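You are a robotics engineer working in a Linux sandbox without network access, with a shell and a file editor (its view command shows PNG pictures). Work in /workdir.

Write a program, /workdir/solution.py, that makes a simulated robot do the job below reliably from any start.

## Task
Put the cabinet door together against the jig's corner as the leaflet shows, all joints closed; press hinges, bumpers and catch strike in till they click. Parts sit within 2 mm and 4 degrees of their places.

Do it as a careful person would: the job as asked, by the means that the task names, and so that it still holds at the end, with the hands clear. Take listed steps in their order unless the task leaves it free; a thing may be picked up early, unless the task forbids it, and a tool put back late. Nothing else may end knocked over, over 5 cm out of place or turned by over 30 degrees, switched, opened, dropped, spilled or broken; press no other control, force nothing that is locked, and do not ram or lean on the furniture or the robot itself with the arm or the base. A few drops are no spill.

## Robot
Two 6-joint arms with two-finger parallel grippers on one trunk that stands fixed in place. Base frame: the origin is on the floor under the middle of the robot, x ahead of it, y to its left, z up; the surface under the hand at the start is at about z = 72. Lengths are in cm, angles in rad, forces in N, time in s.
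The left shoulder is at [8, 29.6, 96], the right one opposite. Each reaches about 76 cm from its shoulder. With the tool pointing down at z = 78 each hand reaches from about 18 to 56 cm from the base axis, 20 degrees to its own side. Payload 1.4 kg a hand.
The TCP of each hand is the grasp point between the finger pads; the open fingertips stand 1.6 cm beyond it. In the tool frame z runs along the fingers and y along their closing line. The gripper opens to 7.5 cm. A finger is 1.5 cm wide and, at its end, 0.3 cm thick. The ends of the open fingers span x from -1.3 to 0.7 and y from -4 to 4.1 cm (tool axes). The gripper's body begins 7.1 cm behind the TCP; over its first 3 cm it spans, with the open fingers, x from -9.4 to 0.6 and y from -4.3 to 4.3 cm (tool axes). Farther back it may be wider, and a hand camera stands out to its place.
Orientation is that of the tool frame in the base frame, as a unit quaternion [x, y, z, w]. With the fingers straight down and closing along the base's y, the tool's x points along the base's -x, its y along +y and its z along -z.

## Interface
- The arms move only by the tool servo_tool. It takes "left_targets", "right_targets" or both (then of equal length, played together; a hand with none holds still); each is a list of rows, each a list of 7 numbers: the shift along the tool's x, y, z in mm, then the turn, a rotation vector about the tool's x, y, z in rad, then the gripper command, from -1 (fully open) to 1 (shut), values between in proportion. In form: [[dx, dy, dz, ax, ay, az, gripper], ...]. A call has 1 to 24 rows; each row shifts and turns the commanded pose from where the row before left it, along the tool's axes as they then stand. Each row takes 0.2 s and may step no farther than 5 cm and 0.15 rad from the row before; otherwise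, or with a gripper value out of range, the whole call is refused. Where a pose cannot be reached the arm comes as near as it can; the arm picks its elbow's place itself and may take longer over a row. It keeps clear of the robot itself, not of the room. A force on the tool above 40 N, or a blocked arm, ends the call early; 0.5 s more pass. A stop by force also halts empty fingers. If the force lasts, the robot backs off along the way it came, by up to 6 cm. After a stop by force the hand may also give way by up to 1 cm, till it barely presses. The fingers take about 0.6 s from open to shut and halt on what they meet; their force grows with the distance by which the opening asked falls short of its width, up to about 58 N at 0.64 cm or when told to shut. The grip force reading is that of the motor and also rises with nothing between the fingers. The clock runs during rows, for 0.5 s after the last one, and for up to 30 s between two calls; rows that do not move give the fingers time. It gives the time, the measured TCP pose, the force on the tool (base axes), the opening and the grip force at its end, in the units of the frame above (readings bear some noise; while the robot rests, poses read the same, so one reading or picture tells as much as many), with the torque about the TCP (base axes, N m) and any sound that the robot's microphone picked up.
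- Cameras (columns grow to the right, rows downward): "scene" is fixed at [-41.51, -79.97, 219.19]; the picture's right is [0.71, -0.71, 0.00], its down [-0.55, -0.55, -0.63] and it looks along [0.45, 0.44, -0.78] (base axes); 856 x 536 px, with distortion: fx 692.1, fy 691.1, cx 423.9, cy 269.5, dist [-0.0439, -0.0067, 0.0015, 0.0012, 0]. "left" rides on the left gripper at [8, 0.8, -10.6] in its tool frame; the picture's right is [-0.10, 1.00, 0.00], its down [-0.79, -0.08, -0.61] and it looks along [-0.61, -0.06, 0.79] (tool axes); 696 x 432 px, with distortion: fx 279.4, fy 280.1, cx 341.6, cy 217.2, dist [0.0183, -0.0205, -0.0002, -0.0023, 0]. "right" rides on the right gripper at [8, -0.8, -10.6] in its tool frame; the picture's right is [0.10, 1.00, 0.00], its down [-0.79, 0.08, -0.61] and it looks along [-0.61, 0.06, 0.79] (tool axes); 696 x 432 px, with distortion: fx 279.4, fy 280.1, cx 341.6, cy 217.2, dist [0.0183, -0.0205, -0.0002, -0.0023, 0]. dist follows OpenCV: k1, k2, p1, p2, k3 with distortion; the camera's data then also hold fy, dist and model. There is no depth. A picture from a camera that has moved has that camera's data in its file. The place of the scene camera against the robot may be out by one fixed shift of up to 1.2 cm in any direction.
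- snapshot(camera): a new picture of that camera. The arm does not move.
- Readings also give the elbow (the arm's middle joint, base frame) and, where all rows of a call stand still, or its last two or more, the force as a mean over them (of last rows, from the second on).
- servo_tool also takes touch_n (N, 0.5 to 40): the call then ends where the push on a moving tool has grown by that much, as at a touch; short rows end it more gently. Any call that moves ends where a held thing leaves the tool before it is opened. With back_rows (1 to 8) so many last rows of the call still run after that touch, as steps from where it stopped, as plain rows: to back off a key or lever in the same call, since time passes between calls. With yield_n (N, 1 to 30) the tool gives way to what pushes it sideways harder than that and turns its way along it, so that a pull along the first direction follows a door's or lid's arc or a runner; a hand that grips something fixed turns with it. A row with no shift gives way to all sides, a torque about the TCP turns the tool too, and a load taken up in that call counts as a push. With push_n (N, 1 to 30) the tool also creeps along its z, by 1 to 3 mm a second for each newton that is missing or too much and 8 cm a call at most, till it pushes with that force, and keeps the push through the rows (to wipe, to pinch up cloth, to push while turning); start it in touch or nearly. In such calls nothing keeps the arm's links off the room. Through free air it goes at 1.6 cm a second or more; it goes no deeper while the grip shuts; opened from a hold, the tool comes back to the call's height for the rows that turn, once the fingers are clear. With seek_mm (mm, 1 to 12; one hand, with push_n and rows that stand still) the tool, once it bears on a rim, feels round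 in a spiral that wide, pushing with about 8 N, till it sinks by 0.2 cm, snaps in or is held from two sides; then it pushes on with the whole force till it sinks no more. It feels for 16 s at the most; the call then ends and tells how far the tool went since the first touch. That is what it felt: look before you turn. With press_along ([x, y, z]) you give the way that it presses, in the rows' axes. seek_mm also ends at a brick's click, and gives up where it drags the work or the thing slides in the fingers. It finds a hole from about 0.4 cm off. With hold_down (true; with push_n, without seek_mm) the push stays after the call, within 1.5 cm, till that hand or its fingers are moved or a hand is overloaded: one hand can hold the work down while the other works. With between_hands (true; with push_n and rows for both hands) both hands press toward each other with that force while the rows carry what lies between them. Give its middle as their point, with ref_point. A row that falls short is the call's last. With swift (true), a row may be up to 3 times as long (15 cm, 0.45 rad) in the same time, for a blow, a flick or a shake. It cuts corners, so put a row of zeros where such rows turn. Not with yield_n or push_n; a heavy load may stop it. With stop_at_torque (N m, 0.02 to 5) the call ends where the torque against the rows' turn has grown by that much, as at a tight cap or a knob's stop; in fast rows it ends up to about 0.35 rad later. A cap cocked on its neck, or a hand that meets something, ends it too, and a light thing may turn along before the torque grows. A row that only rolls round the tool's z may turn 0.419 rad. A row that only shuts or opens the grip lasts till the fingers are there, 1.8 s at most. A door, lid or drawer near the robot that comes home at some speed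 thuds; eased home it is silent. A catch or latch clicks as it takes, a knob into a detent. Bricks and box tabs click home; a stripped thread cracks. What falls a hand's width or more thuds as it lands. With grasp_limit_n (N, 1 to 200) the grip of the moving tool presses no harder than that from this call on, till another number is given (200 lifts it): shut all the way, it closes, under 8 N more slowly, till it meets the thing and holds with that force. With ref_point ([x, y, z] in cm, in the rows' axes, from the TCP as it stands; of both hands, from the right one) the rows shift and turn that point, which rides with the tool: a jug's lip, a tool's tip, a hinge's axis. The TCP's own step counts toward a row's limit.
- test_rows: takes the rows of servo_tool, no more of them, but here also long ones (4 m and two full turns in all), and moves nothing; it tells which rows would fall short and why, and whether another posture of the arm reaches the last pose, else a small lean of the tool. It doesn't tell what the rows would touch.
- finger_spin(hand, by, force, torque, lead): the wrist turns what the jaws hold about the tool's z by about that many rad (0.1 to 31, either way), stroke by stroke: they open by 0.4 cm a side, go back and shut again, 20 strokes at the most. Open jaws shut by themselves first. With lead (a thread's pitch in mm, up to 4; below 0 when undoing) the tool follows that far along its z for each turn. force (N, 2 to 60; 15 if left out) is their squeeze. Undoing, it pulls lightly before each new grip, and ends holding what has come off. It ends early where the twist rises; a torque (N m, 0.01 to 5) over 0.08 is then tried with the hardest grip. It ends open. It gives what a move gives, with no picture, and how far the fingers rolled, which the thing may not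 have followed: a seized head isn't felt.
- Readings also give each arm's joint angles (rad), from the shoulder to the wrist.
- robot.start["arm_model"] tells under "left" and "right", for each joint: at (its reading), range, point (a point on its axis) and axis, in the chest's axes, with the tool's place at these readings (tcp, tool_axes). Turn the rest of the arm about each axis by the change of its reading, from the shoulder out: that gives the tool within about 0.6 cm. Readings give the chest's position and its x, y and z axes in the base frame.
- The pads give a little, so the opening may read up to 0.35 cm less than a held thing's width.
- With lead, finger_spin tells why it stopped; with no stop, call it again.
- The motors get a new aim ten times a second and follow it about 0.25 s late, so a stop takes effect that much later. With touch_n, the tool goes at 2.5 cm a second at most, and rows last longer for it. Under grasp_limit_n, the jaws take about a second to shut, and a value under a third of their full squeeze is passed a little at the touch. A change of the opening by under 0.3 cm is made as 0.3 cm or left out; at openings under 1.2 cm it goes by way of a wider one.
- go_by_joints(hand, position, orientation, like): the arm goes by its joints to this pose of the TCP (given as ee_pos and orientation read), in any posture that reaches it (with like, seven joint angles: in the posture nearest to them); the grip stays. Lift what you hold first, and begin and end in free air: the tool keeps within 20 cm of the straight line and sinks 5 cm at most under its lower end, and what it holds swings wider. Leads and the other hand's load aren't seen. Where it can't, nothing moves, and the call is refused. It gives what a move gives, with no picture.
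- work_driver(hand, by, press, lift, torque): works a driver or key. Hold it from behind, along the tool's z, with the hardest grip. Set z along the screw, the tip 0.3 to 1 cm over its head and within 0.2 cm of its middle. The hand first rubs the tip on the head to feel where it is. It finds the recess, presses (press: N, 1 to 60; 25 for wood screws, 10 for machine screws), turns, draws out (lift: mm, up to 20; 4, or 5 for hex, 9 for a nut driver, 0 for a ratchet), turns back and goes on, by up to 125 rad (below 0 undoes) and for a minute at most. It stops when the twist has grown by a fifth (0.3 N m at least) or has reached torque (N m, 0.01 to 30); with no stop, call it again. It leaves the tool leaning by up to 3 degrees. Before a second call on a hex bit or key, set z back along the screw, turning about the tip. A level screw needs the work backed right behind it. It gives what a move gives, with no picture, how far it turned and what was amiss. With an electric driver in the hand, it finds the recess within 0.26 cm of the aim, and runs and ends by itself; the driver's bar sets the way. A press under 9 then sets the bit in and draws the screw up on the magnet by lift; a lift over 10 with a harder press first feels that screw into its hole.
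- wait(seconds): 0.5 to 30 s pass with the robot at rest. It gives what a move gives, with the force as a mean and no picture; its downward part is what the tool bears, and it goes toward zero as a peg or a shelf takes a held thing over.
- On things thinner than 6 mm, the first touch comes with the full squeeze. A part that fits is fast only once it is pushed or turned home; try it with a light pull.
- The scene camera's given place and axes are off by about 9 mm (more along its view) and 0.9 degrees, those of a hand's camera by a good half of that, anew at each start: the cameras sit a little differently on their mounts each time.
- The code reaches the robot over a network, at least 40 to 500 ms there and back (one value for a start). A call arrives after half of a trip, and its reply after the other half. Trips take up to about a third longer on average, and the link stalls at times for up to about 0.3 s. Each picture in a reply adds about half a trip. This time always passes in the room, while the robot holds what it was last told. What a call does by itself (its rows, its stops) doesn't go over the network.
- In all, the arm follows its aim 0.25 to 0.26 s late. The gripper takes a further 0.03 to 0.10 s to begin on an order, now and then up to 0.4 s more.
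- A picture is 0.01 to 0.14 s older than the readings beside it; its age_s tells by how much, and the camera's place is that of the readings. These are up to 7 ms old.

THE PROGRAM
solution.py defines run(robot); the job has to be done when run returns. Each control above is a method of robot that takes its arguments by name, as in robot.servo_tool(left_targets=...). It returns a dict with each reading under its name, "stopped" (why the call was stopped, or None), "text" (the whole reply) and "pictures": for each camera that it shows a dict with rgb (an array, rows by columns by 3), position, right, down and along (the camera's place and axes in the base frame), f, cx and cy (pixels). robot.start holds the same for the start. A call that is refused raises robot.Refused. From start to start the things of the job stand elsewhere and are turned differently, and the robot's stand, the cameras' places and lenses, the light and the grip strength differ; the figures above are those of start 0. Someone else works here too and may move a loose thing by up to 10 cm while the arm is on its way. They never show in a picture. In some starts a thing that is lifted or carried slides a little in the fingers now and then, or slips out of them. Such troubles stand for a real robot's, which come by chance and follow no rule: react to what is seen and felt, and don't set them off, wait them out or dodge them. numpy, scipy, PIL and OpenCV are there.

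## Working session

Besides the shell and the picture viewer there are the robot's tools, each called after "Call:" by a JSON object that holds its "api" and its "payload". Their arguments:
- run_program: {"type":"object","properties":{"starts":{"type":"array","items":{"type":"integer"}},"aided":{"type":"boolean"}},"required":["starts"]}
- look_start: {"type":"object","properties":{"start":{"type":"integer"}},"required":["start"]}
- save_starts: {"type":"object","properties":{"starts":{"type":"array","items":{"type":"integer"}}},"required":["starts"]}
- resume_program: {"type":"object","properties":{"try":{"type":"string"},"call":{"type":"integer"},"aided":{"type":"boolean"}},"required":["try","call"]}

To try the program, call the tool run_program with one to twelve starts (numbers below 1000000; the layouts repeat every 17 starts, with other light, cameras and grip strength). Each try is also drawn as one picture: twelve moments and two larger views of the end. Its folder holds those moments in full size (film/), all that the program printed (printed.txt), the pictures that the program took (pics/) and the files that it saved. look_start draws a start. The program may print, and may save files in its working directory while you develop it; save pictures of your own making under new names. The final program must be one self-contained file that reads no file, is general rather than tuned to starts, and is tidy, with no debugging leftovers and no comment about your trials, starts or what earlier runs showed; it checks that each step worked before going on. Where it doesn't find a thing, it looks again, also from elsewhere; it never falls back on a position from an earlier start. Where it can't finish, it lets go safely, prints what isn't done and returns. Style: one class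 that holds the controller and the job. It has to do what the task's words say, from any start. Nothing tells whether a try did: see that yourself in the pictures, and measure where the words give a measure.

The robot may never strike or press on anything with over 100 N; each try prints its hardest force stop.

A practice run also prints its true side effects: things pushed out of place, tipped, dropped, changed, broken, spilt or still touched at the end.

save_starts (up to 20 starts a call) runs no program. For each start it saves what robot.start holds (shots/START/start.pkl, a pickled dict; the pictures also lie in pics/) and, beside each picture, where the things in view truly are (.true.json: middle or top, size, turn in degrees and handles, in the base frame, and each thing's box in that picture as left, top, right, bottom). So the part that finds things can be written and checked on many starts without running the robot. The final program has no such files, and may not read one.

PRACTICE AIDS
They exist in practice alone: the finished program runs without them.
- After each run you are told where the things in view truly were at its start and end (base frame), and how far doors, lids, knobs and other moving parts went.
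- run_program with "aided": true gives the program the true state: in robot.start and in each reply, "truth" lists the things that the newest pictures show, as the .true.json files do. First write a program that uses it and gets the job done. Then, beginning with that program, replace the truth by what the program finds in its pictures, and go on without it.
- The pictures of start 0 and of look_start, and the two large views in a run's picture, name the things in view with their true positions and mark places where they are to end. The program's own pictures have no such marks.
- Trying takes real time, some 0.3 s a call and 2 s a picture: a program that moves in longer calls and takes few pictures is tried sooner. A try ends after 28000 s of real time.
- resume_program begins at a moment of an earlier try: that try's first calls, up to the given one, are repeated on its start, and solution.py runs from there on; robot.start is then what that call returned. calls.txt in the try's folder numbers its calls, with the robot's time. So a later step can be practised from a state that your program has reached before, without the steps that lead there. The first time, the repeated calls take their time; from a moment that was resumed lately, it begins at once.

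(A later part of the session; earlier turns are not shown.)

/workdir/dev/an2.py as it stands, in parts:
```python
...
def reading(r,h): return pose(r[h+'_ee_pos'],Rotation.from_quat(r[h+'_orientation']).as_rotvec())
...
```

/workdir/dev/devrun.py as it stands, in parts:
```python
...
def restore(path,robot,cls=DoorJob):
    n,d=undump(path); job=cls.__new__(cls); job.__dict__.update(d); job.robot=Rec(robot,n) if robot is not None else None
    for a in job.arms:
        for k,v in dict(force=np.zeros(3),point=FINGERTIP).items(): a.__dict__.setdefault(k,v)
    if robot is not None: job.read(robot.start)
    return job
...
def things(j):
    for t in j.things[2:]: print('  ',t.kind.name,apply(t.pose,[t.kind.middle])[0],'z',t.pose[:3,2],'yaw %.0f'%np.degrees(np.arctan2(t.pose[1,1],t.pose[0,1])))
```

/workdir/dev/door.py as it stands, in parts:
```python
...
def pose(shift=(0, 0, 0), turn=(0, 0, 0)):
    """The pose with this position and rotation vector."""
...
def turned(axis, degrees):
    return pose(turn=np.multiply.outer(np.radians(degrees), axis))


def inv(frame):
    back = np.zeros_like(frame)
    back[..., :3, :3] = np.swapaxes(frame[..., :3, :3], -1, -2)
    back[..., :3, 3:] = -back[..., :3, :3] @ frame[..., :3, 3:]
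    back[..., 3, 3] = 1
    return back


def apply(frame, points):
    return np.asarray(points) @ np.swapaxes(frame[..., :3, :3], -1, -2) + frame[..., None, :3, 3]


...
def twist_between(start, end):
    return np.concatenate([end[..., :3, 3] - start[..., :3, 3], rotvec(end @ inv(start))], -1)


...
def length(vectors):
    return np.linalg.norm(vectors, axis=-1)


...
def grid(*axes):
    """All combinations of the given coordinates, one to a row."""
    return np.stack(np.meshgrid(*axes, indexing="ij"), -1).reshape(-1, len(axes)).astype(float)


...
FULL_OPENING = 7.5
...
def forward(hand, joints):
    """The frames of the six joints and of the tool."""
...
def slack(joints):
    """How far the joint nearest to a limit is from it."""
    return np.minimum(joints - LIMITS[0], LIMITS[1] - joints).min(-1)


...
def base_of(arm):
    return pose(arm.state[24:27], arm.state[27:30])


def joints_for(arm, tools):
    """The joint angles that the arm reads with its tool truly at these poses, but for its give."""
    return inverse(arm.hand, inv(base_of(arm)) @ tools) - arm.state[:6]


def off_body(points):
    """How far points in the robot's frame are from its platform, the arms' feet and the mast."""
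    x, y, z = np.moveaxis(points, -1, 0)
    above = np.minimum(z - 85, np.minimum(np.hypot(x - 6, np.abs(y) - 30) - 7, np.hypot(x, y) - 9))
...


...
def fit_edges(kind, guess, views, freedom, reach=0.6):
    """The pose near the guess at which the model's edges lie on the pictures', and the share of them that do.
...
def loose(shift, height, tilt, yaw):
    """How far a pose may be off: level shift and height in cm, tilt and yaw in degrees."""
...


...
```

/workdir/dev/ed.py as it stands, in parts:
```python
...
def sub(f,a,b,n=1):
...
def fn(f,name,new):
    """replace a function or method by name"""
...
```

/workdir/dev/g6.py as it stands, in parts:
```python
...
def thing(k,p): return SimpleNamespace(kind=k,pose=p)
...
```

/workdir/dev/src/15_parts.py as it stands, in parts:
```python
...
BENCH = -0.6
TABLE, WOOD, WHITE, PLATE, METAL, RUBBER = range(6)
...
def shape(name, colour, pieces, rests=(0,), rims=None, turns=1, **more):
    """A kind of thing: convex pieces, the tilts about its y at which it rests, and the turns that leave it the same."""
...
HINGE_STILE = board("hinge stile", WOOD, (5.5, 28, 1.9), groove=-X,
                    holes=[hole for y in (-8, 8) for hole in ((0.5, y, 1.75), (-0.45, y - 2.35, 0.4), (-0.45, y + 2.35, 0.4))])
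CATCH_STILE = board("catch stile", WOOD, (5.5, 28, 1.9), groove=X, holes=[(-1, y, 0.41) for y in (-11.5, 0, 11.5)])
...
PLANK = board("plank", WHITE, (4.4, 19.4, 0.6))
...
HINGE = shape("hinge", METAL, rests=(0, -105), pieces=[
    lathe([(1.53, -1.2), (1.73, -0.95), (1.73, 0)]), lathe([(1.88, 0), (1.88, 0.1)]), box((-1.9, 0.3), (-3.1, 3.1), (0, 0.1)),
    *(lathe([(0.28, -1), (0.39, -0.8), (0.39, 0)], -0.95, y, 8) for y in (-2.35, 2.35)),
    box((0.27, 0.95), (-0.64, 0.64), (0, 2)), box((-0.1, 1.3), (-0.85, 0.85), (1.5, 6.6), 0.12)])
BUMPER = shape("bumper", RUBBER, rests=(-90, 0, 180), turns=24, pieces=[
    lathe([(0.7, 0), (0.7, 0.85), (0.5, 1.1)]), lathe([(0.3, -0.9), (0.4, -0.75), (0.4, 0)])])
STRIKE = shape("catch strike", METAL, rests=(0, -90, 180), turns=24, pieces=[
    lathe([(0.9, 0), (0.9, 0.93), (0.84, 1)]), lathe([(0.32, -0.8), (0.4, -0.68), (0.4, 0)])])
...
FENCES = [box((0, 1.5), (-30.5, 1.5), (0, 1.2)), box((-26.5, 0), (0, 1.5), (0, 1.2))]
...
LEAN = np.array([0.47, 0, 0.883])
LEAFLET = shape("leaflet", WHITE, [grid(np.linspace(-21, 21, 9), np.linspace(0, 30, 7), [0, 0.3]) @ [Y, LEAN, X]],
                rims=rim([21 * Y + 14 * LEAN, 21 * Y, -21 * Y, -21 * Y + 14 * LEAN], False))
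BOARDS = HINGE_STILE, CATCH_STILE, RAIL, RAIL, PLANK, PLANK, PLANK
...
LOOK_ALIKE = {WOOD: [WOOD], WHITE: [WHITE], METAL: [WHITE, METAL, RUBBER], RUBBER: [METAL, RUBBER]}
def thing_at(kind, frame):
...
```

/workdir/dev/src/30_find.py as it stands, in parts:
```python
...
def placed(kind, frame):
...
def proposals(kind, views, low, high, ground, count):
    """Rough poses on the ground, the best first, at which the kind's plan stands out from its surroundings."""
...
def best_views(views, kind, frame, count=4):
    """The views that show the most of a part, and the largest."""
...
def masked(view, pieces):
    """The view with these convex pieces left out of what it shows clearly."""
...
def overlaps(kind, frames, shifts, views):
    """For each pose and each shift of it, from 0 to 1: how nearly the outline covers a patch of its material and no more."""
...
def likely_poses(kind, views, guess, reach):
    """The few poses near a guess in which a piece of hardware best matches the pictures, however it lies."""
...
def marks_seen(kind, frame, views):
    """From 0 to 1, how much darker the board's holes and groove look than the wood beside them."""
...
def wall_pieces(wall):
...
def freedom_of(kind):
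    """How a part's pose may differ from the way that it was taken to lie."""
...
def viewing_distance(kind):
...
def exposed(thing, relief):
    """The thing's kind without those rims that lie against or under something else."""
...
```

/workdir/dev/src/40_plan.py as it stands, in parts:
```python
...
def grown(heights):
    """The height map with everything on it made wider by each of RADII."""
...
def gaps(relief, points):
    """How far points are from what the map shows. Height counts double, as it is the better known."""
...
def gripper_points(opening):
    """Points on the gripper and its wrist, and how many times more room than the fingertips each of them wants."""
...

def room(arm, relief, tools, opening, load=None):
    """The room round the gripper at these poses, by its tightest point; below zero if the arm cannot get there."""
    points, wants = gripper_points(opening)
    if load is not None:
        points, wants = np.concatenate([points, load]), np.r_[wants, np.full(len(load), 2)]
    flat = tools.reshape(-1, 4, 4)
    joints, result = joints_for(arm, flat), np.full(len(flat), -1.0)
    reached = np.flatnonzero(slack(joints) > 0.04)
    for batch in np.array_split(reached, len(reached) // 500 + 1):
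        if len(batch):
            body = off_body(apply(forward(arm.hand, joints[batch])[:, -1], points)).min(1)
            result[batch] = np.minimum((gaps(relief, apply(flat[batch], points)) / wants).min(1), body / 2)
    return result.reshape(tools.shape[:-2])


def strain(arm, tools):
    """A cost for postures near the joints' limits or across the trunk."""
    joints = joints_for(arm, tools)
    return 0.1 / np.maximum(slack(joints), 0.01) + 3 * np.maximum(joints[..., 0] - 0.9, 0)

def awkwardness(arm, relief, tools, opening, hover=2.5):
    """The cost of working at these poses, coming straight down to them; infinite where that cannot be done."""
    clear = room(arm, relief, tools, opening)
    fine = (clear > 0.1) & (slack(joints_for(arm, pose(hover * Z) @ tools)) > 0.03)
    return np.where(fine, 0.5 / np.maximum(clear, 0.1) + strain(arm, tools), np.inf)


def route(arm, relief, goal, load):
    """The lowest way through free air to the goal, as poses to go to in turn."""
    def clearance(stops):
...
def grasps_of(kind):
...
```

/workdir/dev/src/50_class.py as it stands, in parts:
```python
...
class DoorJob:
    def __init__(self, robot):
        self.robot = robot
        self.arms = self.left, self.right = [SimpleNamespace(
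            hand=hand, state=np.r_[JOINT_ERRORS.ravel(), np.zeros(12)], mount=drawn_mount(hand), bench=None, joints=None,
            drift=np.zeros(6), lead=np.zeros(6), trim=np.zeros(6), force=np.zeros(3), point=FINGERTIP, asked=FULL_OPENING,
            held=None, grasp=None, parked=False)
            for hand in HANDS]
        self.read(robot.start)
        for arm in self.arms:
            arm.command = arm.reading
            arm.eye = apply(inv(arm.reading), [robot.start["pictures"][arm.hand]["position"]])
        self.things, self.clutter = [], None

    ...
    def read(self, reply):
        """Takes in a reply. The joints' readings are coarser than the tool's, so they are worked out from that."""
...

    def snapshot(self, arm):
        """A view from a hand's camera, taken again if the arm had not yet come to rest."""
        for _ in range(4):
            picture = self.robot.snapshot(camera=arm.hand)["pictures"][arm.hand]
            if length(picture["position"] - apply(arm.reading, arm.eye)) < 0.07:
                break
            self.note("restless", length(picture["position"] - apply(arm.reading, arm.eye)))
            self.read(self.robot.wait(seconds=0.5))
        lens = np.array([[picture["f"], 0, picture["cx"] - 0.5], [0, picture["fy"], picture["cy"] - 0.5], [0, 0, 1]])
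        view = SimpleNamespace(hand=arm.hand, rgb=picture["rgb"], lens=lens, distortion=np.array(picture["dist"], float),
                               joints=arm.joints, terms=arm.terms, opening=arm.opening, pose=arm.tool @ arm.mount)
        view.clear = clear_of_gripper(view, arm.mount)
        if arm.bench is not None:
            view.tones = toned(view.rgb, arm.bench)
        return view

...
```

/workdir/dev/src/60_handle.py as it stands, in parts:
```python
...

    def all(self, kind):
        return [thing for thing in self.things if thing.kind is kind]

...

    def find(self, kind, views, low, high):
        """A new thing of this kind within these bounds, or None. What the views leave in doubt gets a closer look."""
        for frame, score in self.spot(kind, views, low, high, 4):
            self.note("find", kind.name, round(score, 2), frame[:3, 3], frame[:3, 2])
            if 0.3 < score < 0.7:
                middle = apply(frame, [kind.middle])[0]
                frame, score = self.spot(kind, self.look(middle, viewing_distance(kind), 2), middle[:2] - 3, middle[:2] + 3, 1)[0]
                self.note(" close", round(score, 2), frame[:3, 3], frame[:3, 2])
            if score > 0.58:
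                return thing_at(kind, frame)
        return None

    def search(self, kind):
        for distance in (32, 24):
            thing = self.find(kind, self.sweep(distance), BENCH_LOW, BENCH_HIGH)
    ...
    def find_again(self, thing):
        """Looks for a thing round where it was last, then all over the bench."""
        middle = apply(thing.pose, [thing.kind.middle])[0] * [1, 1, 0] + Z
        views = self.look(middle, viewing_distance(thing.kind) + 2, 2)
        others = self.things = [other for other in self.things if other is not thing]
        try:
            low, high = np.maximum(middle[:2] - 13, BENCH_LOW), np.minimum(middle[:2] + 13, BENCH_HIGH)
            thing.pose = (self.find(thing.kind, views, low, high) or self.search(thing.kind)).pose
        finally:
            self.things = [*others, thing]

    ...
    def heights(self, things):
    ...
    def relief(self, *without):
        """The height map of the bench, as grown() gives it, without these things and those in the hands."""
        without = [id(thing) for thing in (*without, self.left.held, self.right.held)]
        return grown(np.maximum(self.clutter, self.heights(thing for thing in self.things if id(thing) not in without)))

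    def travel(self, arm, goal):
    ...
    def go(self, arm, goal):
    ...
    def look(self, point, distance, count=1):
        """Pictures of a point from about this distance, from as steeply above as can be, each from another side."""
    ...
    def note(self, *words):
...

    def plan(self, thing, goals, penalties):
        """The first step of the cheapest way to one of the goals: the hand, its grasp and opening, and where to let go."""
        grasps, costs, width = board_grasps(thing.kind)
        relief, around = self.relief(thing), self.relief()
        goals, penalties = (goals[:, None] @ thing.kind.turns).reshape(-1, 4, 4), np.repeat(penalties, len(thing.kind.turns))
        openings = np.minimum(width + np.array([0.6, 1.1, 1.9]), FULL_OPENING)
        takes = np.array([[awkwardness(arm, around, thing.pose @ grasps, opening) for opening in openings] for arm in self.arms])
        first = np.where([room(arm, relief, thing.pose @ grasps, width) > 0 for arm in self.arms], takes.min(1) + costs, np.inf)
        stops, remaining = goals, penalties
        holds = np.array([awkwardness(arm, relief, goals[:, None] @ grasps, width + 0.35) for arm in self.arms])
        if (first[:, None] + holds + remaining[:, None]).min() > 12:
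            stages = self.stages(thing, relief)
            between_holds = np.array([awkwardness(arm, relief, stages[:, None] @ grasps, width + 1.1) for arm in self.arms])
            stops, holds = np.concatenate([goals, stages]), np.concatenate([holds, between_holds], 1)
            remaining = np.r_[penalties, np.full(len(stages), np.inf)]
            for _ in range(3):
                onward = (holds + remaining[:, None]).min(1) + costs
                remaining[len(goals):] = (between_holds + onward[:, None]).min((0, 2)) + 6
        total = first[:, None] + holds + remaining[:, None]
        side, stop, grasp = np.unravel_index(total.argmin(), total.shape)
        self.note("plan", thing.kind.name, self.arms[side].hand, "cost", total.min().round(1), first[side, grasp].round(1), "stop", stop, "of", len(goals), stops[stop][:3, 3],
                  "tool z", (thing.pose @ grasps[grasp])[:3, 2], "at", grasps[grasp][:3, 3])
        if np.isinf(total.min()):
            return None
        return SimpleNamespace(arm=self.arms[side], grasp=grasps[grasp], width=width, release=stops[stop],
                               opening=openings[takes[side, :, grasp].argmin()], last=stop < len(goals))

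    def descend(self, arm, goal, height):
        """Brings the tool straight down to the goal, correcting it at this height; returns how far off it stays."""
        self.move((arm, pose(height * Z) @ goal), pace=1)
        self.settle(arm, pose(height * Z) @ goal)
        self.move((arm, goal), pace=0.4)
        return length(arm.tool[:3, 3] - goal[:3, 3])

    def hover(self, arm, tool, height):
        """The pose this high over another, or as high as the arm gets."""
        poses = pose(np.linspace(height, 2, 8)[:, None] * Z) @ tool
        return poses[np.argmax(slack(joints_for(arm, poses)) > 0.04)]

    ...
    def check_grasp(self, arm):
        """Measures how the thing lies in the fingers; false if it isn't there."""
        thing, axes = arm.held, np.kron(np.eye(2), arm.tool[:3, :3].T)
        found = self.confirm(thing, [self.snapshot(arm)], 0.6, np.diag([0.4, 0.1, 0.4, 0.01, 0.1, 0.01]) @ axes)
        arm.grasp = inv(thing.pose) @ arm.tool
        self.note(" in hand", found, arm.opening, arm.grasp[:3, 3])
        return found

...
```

View /workdir/v/a.png

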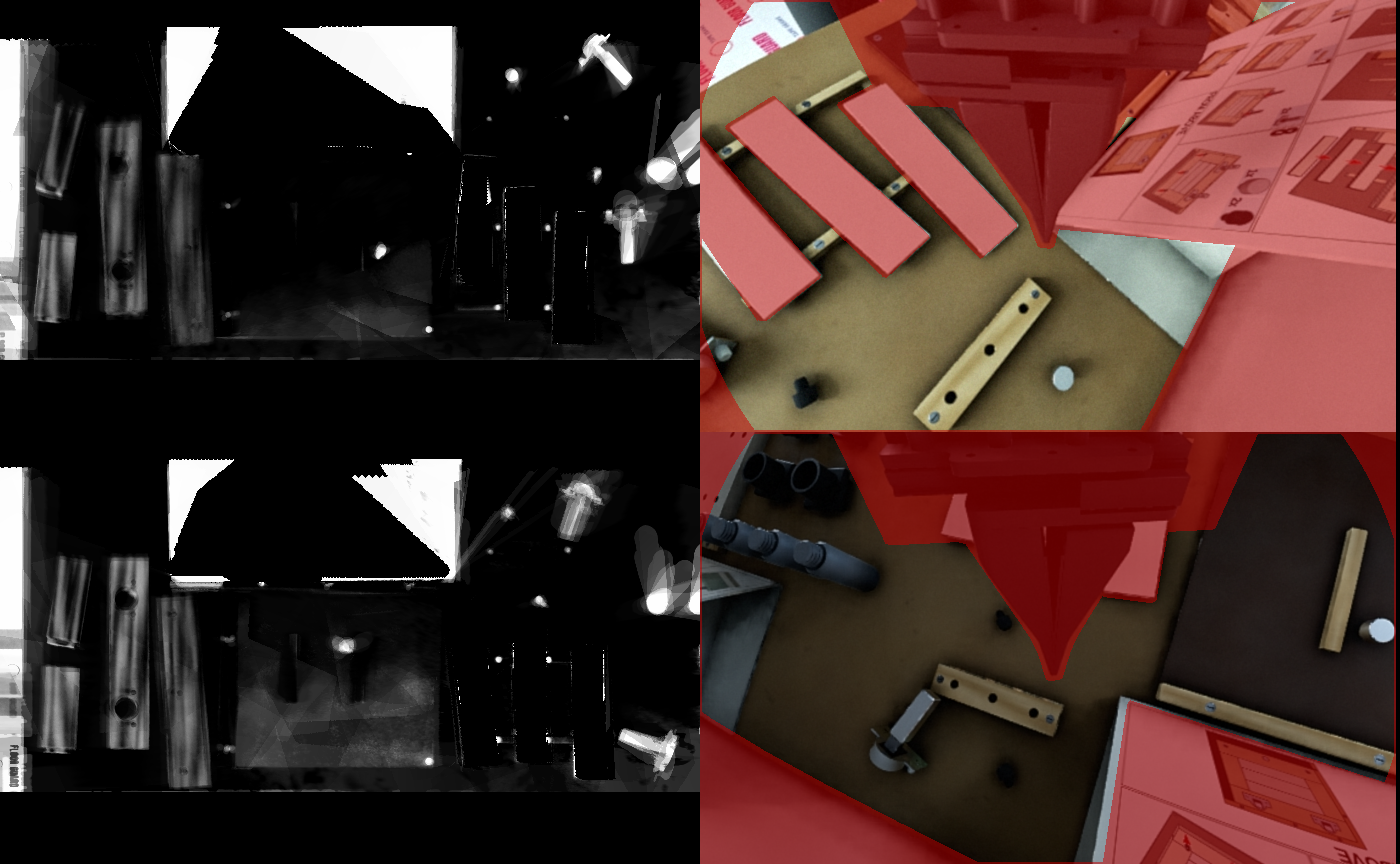

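```bash
cd /workdir/dev; python - <<'E'
from ed import *
sub('15_parts.py','''LEAFLET = shape("leaflet", WHITE, [grid(np.linspace(-21, 21, 9), np.linspace(0, 30, 7), [0, 0.3]) @ [Y, LEAN, X]],
''','''LEAFLET = shape("leaflet", WHITE, [np.concatenate([grid(np.linspace(-21.3, 21.3, 9), np.linspace(0, 30, 7), [-0.3]) @ [Y, LEAN, X],
                                                   grid([5, 10, 15, 19], [-21.3, 21.3], [0, 0.3])])],
''')
sub('50_class.py','''            arm.eye = apply(inv(arm.reading), [robot.start["pictures"][arm.hand]["position"]])
''','')
s=open(D+'50_class.py').read();a=s.index('        """A view from a hand');b=s.index('        lens = np.array')
open(D+'50_class.py','w').write(s[:a]+'''        """A view from a hand's camera, once the arm has come to rest."""
        self.rest(arm)
        picture = self.robot.snapshot(camera=arm.hand)["pictures"][arm.hand]
'''+s[b:])
sub('50_class.py','    def snapshot(self','''    def rest(self, arm):
        for _ in range(4):
            before = arm.reading
            self.read(self.robot.wait(seconds=0.5))
            if length(before[:3, 3] - arm.reading[:3, 3]) < 0.1:
                break
            self.note("restless", length(before[:3, 3] - arm.reading[:3, 3]))

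    def snapshot(self''')
fn('30_find.py','judged','''
def fitted(kind, guess, views, plain, freedom, reach):
    """The pose fitted from a guess, with its score: about 1 for the real thing, below 0.5 for none.

    The plain views are the same ones without what looks like the part's material but is something else.
    """
    count = 3 if kind.rims is None else 6
    frame, score = fit_edges(kind, guess, best_views(views, kind, guess, count), freedom, reach)
    if kind.rims is None:
        score = 1.45 * score ** 0.3 * overlaps(kind, [frame], np.zeros((1, 3)), best_views(plain, kind, guess, count)).item() ** 1.5
    return frame, score


def judged(kind, guess, views, plain):
    """As fitted, but it also counts whether a board's marks are there and whether hardware lies as it mostly does."""
    frame, score = fitted(kind, guess, views, plain, freedom_of(kind), 0.5 if kind.rims is None else 0.8)
    if kind.rims is not None and len(kind.marks):
        score *= 0.55 + 0.55 * marks_seen(kind, frame, best_views(views, kind, frame, 6))
    elif kind in (BUMPER, STRIKE) and abs(frame[2, 2] - kind.rests[0, 2, 2]) > 0.5:
        score *= 0.86
    return frame, score
''')
fn('60_handle.py','spot','''
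    def plain(self, kind, views, *without):
        """The views without the known things that could be taken for one of this kind."""
        alike = [thing for thing in self.others(*without) if thing.kind.colour in LOOK_ALIKE[kind.colour]]
        pieces = [piece for thing in alike for piece in placed(thing.kind, thing.pose)]
        pieces += FENCES if kind.colour == WOOD else wall_pieces(self.wall) if kind.colour != RUBBER else []
        return [masked(view, pieces) for view in views]

    def spot(self, kind, views, low, high, count):
        """Poses within these bounds at which the views seem to show a new thing of this kind, with their scores, the best first."""
        plain, fits = self.plain(kind, views), []
        ground = self.heights(self.things[:2] if kind.rims is not None else [thing for thing in self.things if thing.kind.rims is not None])
        if kind is not HINGE:
            ground = np.where(self.clutter > 3.5, self.clutter, np.maximum(ground, 0.2 if kind is PLANK else BENCH))
        for guess in proposals(kind, plain, low, high, ground, count):
            if kind.rims is None:
                guesses = likely_poses(kind, plain, guess, 2.5 if kind is HINGE else 1)
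            else:
                guesses = guess @ turned(Z, [0, 180][:2 // len(kind.turns)])
            fits.append(max((judged(kind, guess, views, plain) for guess in guesses), key=lambda fit: fit[1]))
        return sorted(fits, key=lambda fit: -fit[1])
''')
fn('60_handle.py','find','''
    def find(self, kind, views, low, high):
        """A new thing of this kind within these bounds, or None. What the views leave in doubt gets a closer look."""
        best, least = None, 0.55
        for frame, score in self.spot(kind, views, low, high, 4):
            self.note("find", kind.name, round(score, 2), frame[:3, 3], frame[:3, 2])
            if 0.3 < score < 0.66 and least < 0.6:
                middle = apply(frame, [kind.middle])[0]
                frame, score = self.spot(kind, self.look(middle, viewing_distance(kind), 2), middle[:2] - 3, middle[:2] + 3, 1)[0]
                self.note(" close", round(score, 2), frame[:3, 3], frame[:3, 2])
            if score > least:
                best, least = thing_at(kind, frame), score
        return best
''')
sub('60_handle.py','''        others = self.things = [other for other in self.things if other is not thing]
''','''        others = self.things = self.others(thing)
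''')
sub('60_handle.py','''    def all(self, kind):''','''    def others(self, *without):
        return [thing for thing in self.things if not any(thing is other for other in without)]

    def all(self, kind):''')
sub('60_handle.py','''        without = [id(thing) for thing in (*without, self.left.held, self.right.held)]
        return grown(np.maximum(self.clutter, self.heights(thing for thing in self.things if id(thing) not in without)))
''','''        return grown(np.maximum(self.clutter, self.heights(self.others(*without, self.left.held, self.right.held))))
''')
fn('60_handle.py','confirm','''
    def confirm(self, thing, views, freedom=None, reach=0.6):
        """Fits a thing to new pictures near where it is thought to be; true if it is there."""
        kind = exposed(thing, self.relief(thing))
        freedom = loose(0.6, 0, 0, 4 if kind.rims is not None else 10) if freedom is None else freedom
        frame, score = fitted(kind, thing.pose, views, self.plain(kind, views, thing), freedom, reach)
        self.note("confirm", thing.kind.name, round(score, 2), twist_between(thing.pose, frame), frame[:3, 3])
        if score > 0.45:
            thing.pose = frame
        return score > 0.45
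''')
sub('60_handle.py','[self.snapshot(arm)], 0.6, np.diag([0.4, 0.1, 0.4, 0.01, 0.1, 0.01]) @ axes)','[self.snapshot(arm)], np.diag([0.3, 0.05, 0.3, 0.01, 0.08, 0.01]) @ axes)')
# ---- room: cheap first pass
fn('40_plan.py','room','''
def room(arm, relief, tools, opening, load=None):
    """The room round the gripper at these poses, by its tightest point; below zero if the arm cannot get there."""
    points, wants = gripper_points(opening)
    if load is not None:
        points, wants = np.concatenate([points, load]), np.r_[wants, np.full(len(load), 2)]
    flat, points = tools.reshape(-1, 4, 4).astype(np.float32), points.astype(np.float32)
    result, reached = np.full(len(flat), -1.0), np.flatnonzero(flat[:, 2, 2] < 0.2)
    reached = reached[(gaps(relief, apply(flat[reached], points[::23])) > -2).all(1)]
    joints = joints_for(arm, flat[reached])
    reached, joints = reached[slack(joints) > 0.04], joints[slack(joints) > 0.04]
    for first in range(0, len(reached), 500):
        batch = slice(first, first + 500)
        body = off_body(apply(forward(arm.hand, joints[batch])[:, -1], points[wants > 3.9])).min(1)
        body = np.minimum(body, off_body(apply(inv(base_of(arm)) @ flat[reached[batch]], points[wants < 3.9][::5])).min(1))
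        result[reached[batch]] = np.minimum((gaps(relief, apply(flat[reached[batch]], points)) / wants).min(1), body / 2)
    return result.reshape(tools.shape[:-2])
''')
fn('40_plan.py','awkwardness','''
def awkwardness(arm, relief, tools, opening, hover=2.5):
    """The cost of working at these poses, coming straight down to them; infinite where that cannot be done."""
    clear = room(arm, relief, tools, opening)
    costs, fine = np.full(clear.shape, np.inf), clear > 0.1
    reached = slack(joints_for(arm, pose(hover * Z) @ tools[fine])) > 0.03
    costs[fine] = np.where(reached, 0.5 / clear[fine] + strain(arm, tools[fine]), np.inf)
    return costs
''')
fn('60_handle.py','plan','''
    def plan(self, thing, goals, penalties):
        """The first step of the cheapest way to one of the goals: the hand, its grasp and opening, and where to let go."""
        kind = thing.kind
        grasps, costs, width = grasps_of(kind)
        relief, around = self.relief(thing), self.relief()
        turns = kind.turns[:max(1, len(kind.turns) // 2)] if kind is not PLANK else kind.turns
        goals, penalties = (goals[:, None] @ turns).reshape(-1, 4, 4), np.repeat(penalties, len(turns))
        starts = thing.pose @ turns
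        openings = np.minimum(width + np.array([0.6, 1.1, 1.9]), FULL_OPENING)
        takes = np.array([[awkwardness(arm, around, starts[:, None] @ grasps, opening) for opening in openings] for arm in self.arms])
        takes += np.where([room(arm, relief, starts[:, None] @ grasps, width) > 0 for arm in self.arms], 0, np.inf)[:, None]
        takes += 30 * np.abs((starts[:, None] @ grasps)[..., 2, 1]) ** 2
        first = takes.min((1, 2)) + costs
        stops, remaining = goals, penalties
        holds = np.array([awkwardness(arm, relief, goals[:, None] @ grasps, width + 0.35) for arm in self.arms])
        if kind.rims is None:
            tools = goals[:, None] @ grasps
            holds += 8 * (1 + tools[..., 2, :3] @ [-0.6, 0, 0.8]) + (12 if kind is HINGE else 3) * (1 + tools[..., 2, 2])
        if (first[:, None] + holds + remaining[:, None]).min() > 16:
            stages = self.stages(thing, relief)
            between_holds = np.array([awkwardness(arm, relief, stages[:, None] @ grasps, width + 1.1) for arm in self.arms])
            stops, holds = np.concatenate([goals, stages]), np.concatenate([holds, between_holds], 1)
            remaining = np.r_[penalties, np.full(len(stages), np.inf)]
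            for _ in range(3):
                onward = (holds + remaining[:, None]).min(1) + costs
                remaining[len(goals):] = (between_holds + onward[:, None]).min((0, 2)) + 6
        total = first[:, None] + holds + remaining[:, None]
        side, stop, grasp = np.unravel_index(total.argmin(), total.shape)
        opening, start = np.unravel_index(takes[side, :, :, grasp].argmin(), takes.shape[1:3])
        self.note("plan", thing.kind.name, self.arms[side].hand, "cost", total.min().round(1), first[side, grasp].round(1), "stop", stop, "of", len(goals), stops[stop][:3, 3],
                  "tool z", (starts[start] @ grasps[grasp])[:3, 2], (stops[stop] @ grasps[grasp])[:3, 2], "at", grasps[grasp][:3, 3], openings[opening])
        if np.isinf(total.min()):
            return None
        thing.pose = starts[start]
        return SimpleNamespace(arm=self.arms[side], grasp=grasps[grasp], width=width, release=stops[stop],
                               opening=openings[opening], last=stop < len(goals))
''')
E
sh build.sh; cat > h8.py <<'E'
from h3 import *
def door7():
    j=restore('/workdir/runs/022_start7/ck_d.pkl',None);k=restore('/workdir/runs/025_start7/ck_cal.pkl',None)
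    j.wall=k.wall;j.clutter=k.clutter;j.things+=[t for t in k.things if t.kind.rims is None]
    j.all(CATCH_STILE)[0].pose=pose([-20.25,-14,.95]);j.all(HINGE_STILE)[0].pose=pose([-2.75,-14,.95])
    return j
if __name__=='__main__':
    j=door7();things(j)
    for t,g in ((j.all(STRIKE)[0],[-21.25,-14,2.3]),(j.all(BUMPER)[0],[-21.25,-2.5,2.35]),(j.all(BUMPER)[1],[-21.25,-25.5,2.35]),(j.all(HINGE)[0],[-2.25,-6,2.4]),(j.all(HINGE)[1],[-2.25,-22,2.4])):
        t0=time.time();j.plan(t,pose([g]),np.zeros(1));print(time.time()-t0)
    t0=time.time();j.relief();print('relief',time.time()-t0)
E
python h8.py
```

```text
   hinge stile [ -2.75 -14.     0.95] z [0. 0. 1.] yaw 90
   catch stile [-20.25 -14.     0.95] z [0. 0. 1.] yaw 90
   rail [-11.413  -2.544   0.95 ] z [0. 0. 1.] yaw 90
   rail [-11.493 -25.407   0.95 ] z [0. 0. 1.] yaw -91
   plank [-16.035 -13.813   0.92 ] z [0. 0. 1.] yaw 89
   plank [-11.38  -13.998   0.92 ] z [0. 0. 1.] yaw 90
   plank [ -6.844 -13.889   0.92 ] z [0. 0. 1.] yaw 90
   block [  5.923 -44.461   0.15 ] z [0. 0. 1.] yaw 90
   hinge [  7.705 -58.943   0.387] z [ 0.06   0.953 -0.296] yaw -3
   hinge [  0.438 -49.074   0.598] z [ 0.313 -0.904 -0.29 ] yaw -162
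   bumper [-12.853 -58.103   0.035] z [-0.904  0.428  0.   ] yaw 65
   bumper [ 13.606 -45.331  -0.037] z [1.    0.022 0.   ] yaw -89
   catch strike [ -0.247 -41.953   0.413] z [0. 0. 1.] yaw 89
[668] plan catch strike right cost 3.6 1.7 stop 0 of 12 [-21.25 -14.     2.3 ] tool z [ 0.095 -0.371 -0.924] [-0.383  0.    -0.924] at [0.042 0.    1.638] 2.9000000000000004
1.8687431812286377
[668] plan bumper right cost 15.1 3.9 stop 181 of 12 [-11.5 -42.5   0.4] tool z [ 0.639 -0.302 -0.707] [ 0.354  0.612 -0.707] at [1.089 0.    1.387] 3.3
4.97126317024231
[668] plan bumper right cost 19.4 3.7 stop 111 of 12 [-16.5   5.    0.1] tool z [ 0.5    0.011 -0.866] [ 0.     0.5   -0.866] at [ 1.301 -0.    -0.222] 3.3
4.842906475067139
[668] plan hinge left cost inf inf stop 0 of 1 [-2.25 -6.    2.4 ] tool z [ 0.014 -0.039 -0.999] [-0.966  0.     0.259] at [1.618 0.    3.134] 2.3
1.9556634426116943
[668] plan hinge right cost 30.3 3.6 stop 140 of 1 [ -4.    -55.      1.261] tool z [ 0.044  0.049 -0.998] [ 0.  0. -1.] at [ 1.514 -0.     2.748] 3.5999999999999996
2.0323476791381836
relief 0.15629148483276367
```

```bash
cd /workdir; ls; ls dev dev/src; wc -l dev/src/*; cat dev/build.sh; cat dev/devrun.py; cat solution.py
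```

```text
dev
pics
runs
shots
solution.py
start0
v
dev:
G.pkl
__pycache__
an1.py
an2.py
ba0.py
ba1.py
build.sh
bund.pkl
c1.py
c2.py
c3.py
cache
cam.py
core0.py
d2.py
data.py
devbot.py
devrun.py
door.py
door_old.py
e1.pkl
e2.pkl
ed.py
eq.pkl
ev1.py
ev2.py
f1.py
f2.py
f3.py
fin2.py
fin3.py
finger.py
fingers.pkl
fit0.py
g1.py
g2.py
g3.py
g4.py
g5.py
g6.py
g7.py
h0.pkl
h1.py
h2.py
h3.py
h4.py
h5.py
h6.py
h7.py
h8.py
jig0.pkl
k1.py
kin.py
lay.pkl
lay.py
m1.py
m2.py
m3.py
m4.py
m5.py
m6.py
m7.py
m8.py
m9.py
o1.txt
o2.txt
p1.py
proxy.py
q1.py
q2.py
q3.py
src
src_bak1
t1.py
t2.py
t3.py
t4.py
view.py
w1.pkl
w1.txt
w2.pkl
w2.txt
wide.py

dev/src:
00_head.py
10_robot.py
15_parts.py
20_pictures.py
25_fit.py
30_find.py
40_plan.py
50_class.py
60_handle.py
99_run.py
   80 dev/src/00_head.py
  148 dev/src/10_robot.py
   85 dev/src/15_parts.py
  244 dev/src/20_pictures.py
  121 dev/src/25_fit.py
  241 dev/src/30_find.py
  136 dev/src/40_plan.py
  176 dev/src/50_class.py
  309 dev/src/60_handle.py
    4 dev/src/99_run.py
 1544 total
cat /workdir/dev/src/*.py > /workdir/dev/door.py
import os; os.environ['OPENBLAS_NUM_THREADS']='1'
import pickle,time,sys,io,json,zlib
import numpy as np,cv2
cv2.setNumThreads(1)
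import door
from door import *
np.set_printoptions(precision=2,suppress=True,linewidth=220)
KINDS={v.name:v for v in vars(door).values() if isinstance(v,SimpleNamespace) and hasattr(v,'pieces')}
class Rec:
    def __init__(s,robot,n=0):
        s._r=robot; s.start=robot.start; s.Refused=robot.Refused; s.n=n; s.log=[]
    def __getattr__(s,name):
        f=getattr(s._r,name)
        def g(**kw):
            r=f(**kw); s.n+=1; s.log.append((s.n,name,kw,{k:v for k,v in r.items() if k!='pictures'})); return r
        return g
class P(pickle.Pickler):
    def persistent_id(s,o):
        if isinstance(o,SimpleNamespace) and hasattr(o,'pieces') and KINDS.get(getattr(o,'name',0)) is o: return o.name
        if isinstance(o,Rec): return 'robot'
class U(pickle.Unpickler):
    def persistent_load(s,i): return None if i=='robot' else KINDS[i]
def dump(o,f):
    with open(f,'wb') as h: P(h).dump(o)
def undump(f): return U(open(f,'rb')).load()
def save(job,name):
    d=dict(job.__dict__); d['reply']={k:v for k,v in d['reply'].items() if k!='pictures'}
    dump((job.robot.n,d),f'ck_{name}.pkl'); print('CHECKPOINT',name,'call',job.robot.n,'t',job.reply.get('time'))
def restore(path,robot,cls=DoorJob):
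    n,d=undump(path); job=cls.__new__(cls); job.__dict__.update(d); job.robot=Rec(robot,n) if robot is not None else None
    for a in job.arms:
        for k,v in dict(force=np.zeros(3),point=FINGERTIP).items(): a.__dict__.setdefault(k,v)
    if robot is not None: job.read(robot.start)
    return job
def layout(robot):
    """which of the 17 layouts, by the folder's name"""
    i=int(os.getcwd().split('start')[-1])%17
    return i,pickle.load(open('/workdir/dev/lay.pkl','rb'))[i]
def things(j):
    for t in j.things[2:]: print('  ',t.kind.name,apply(t.pose,[t.kind.middle])[0],'z',t.pose[:3,2],'yaw %.0f'%np.degrees(np.arctan2(t.pose[1,1],t.pose[0,1])))
import sys; sys.path.insert(0,'/workdir/dev')
from devrun import *
def run(robot):
    j=DoorJob(Rec(robot)); j.calibrate(); t0=time.time(); j.survey(); print('survey',time.time()-t0)
    j.read(j.robot.wait(seconds=.5));save(j,'cal')
    i,T=layout(robot)
    for t in j.things[2:]:
        if t.kind is BLOCK: continue
        m=apply(t.pose,[t.kind.middle])[0];n,c,y,tl=min(T,key=lambda r:length(r[1]-m));print(t.kind.name[:6],n[-6:],m-c,end='; ')
```

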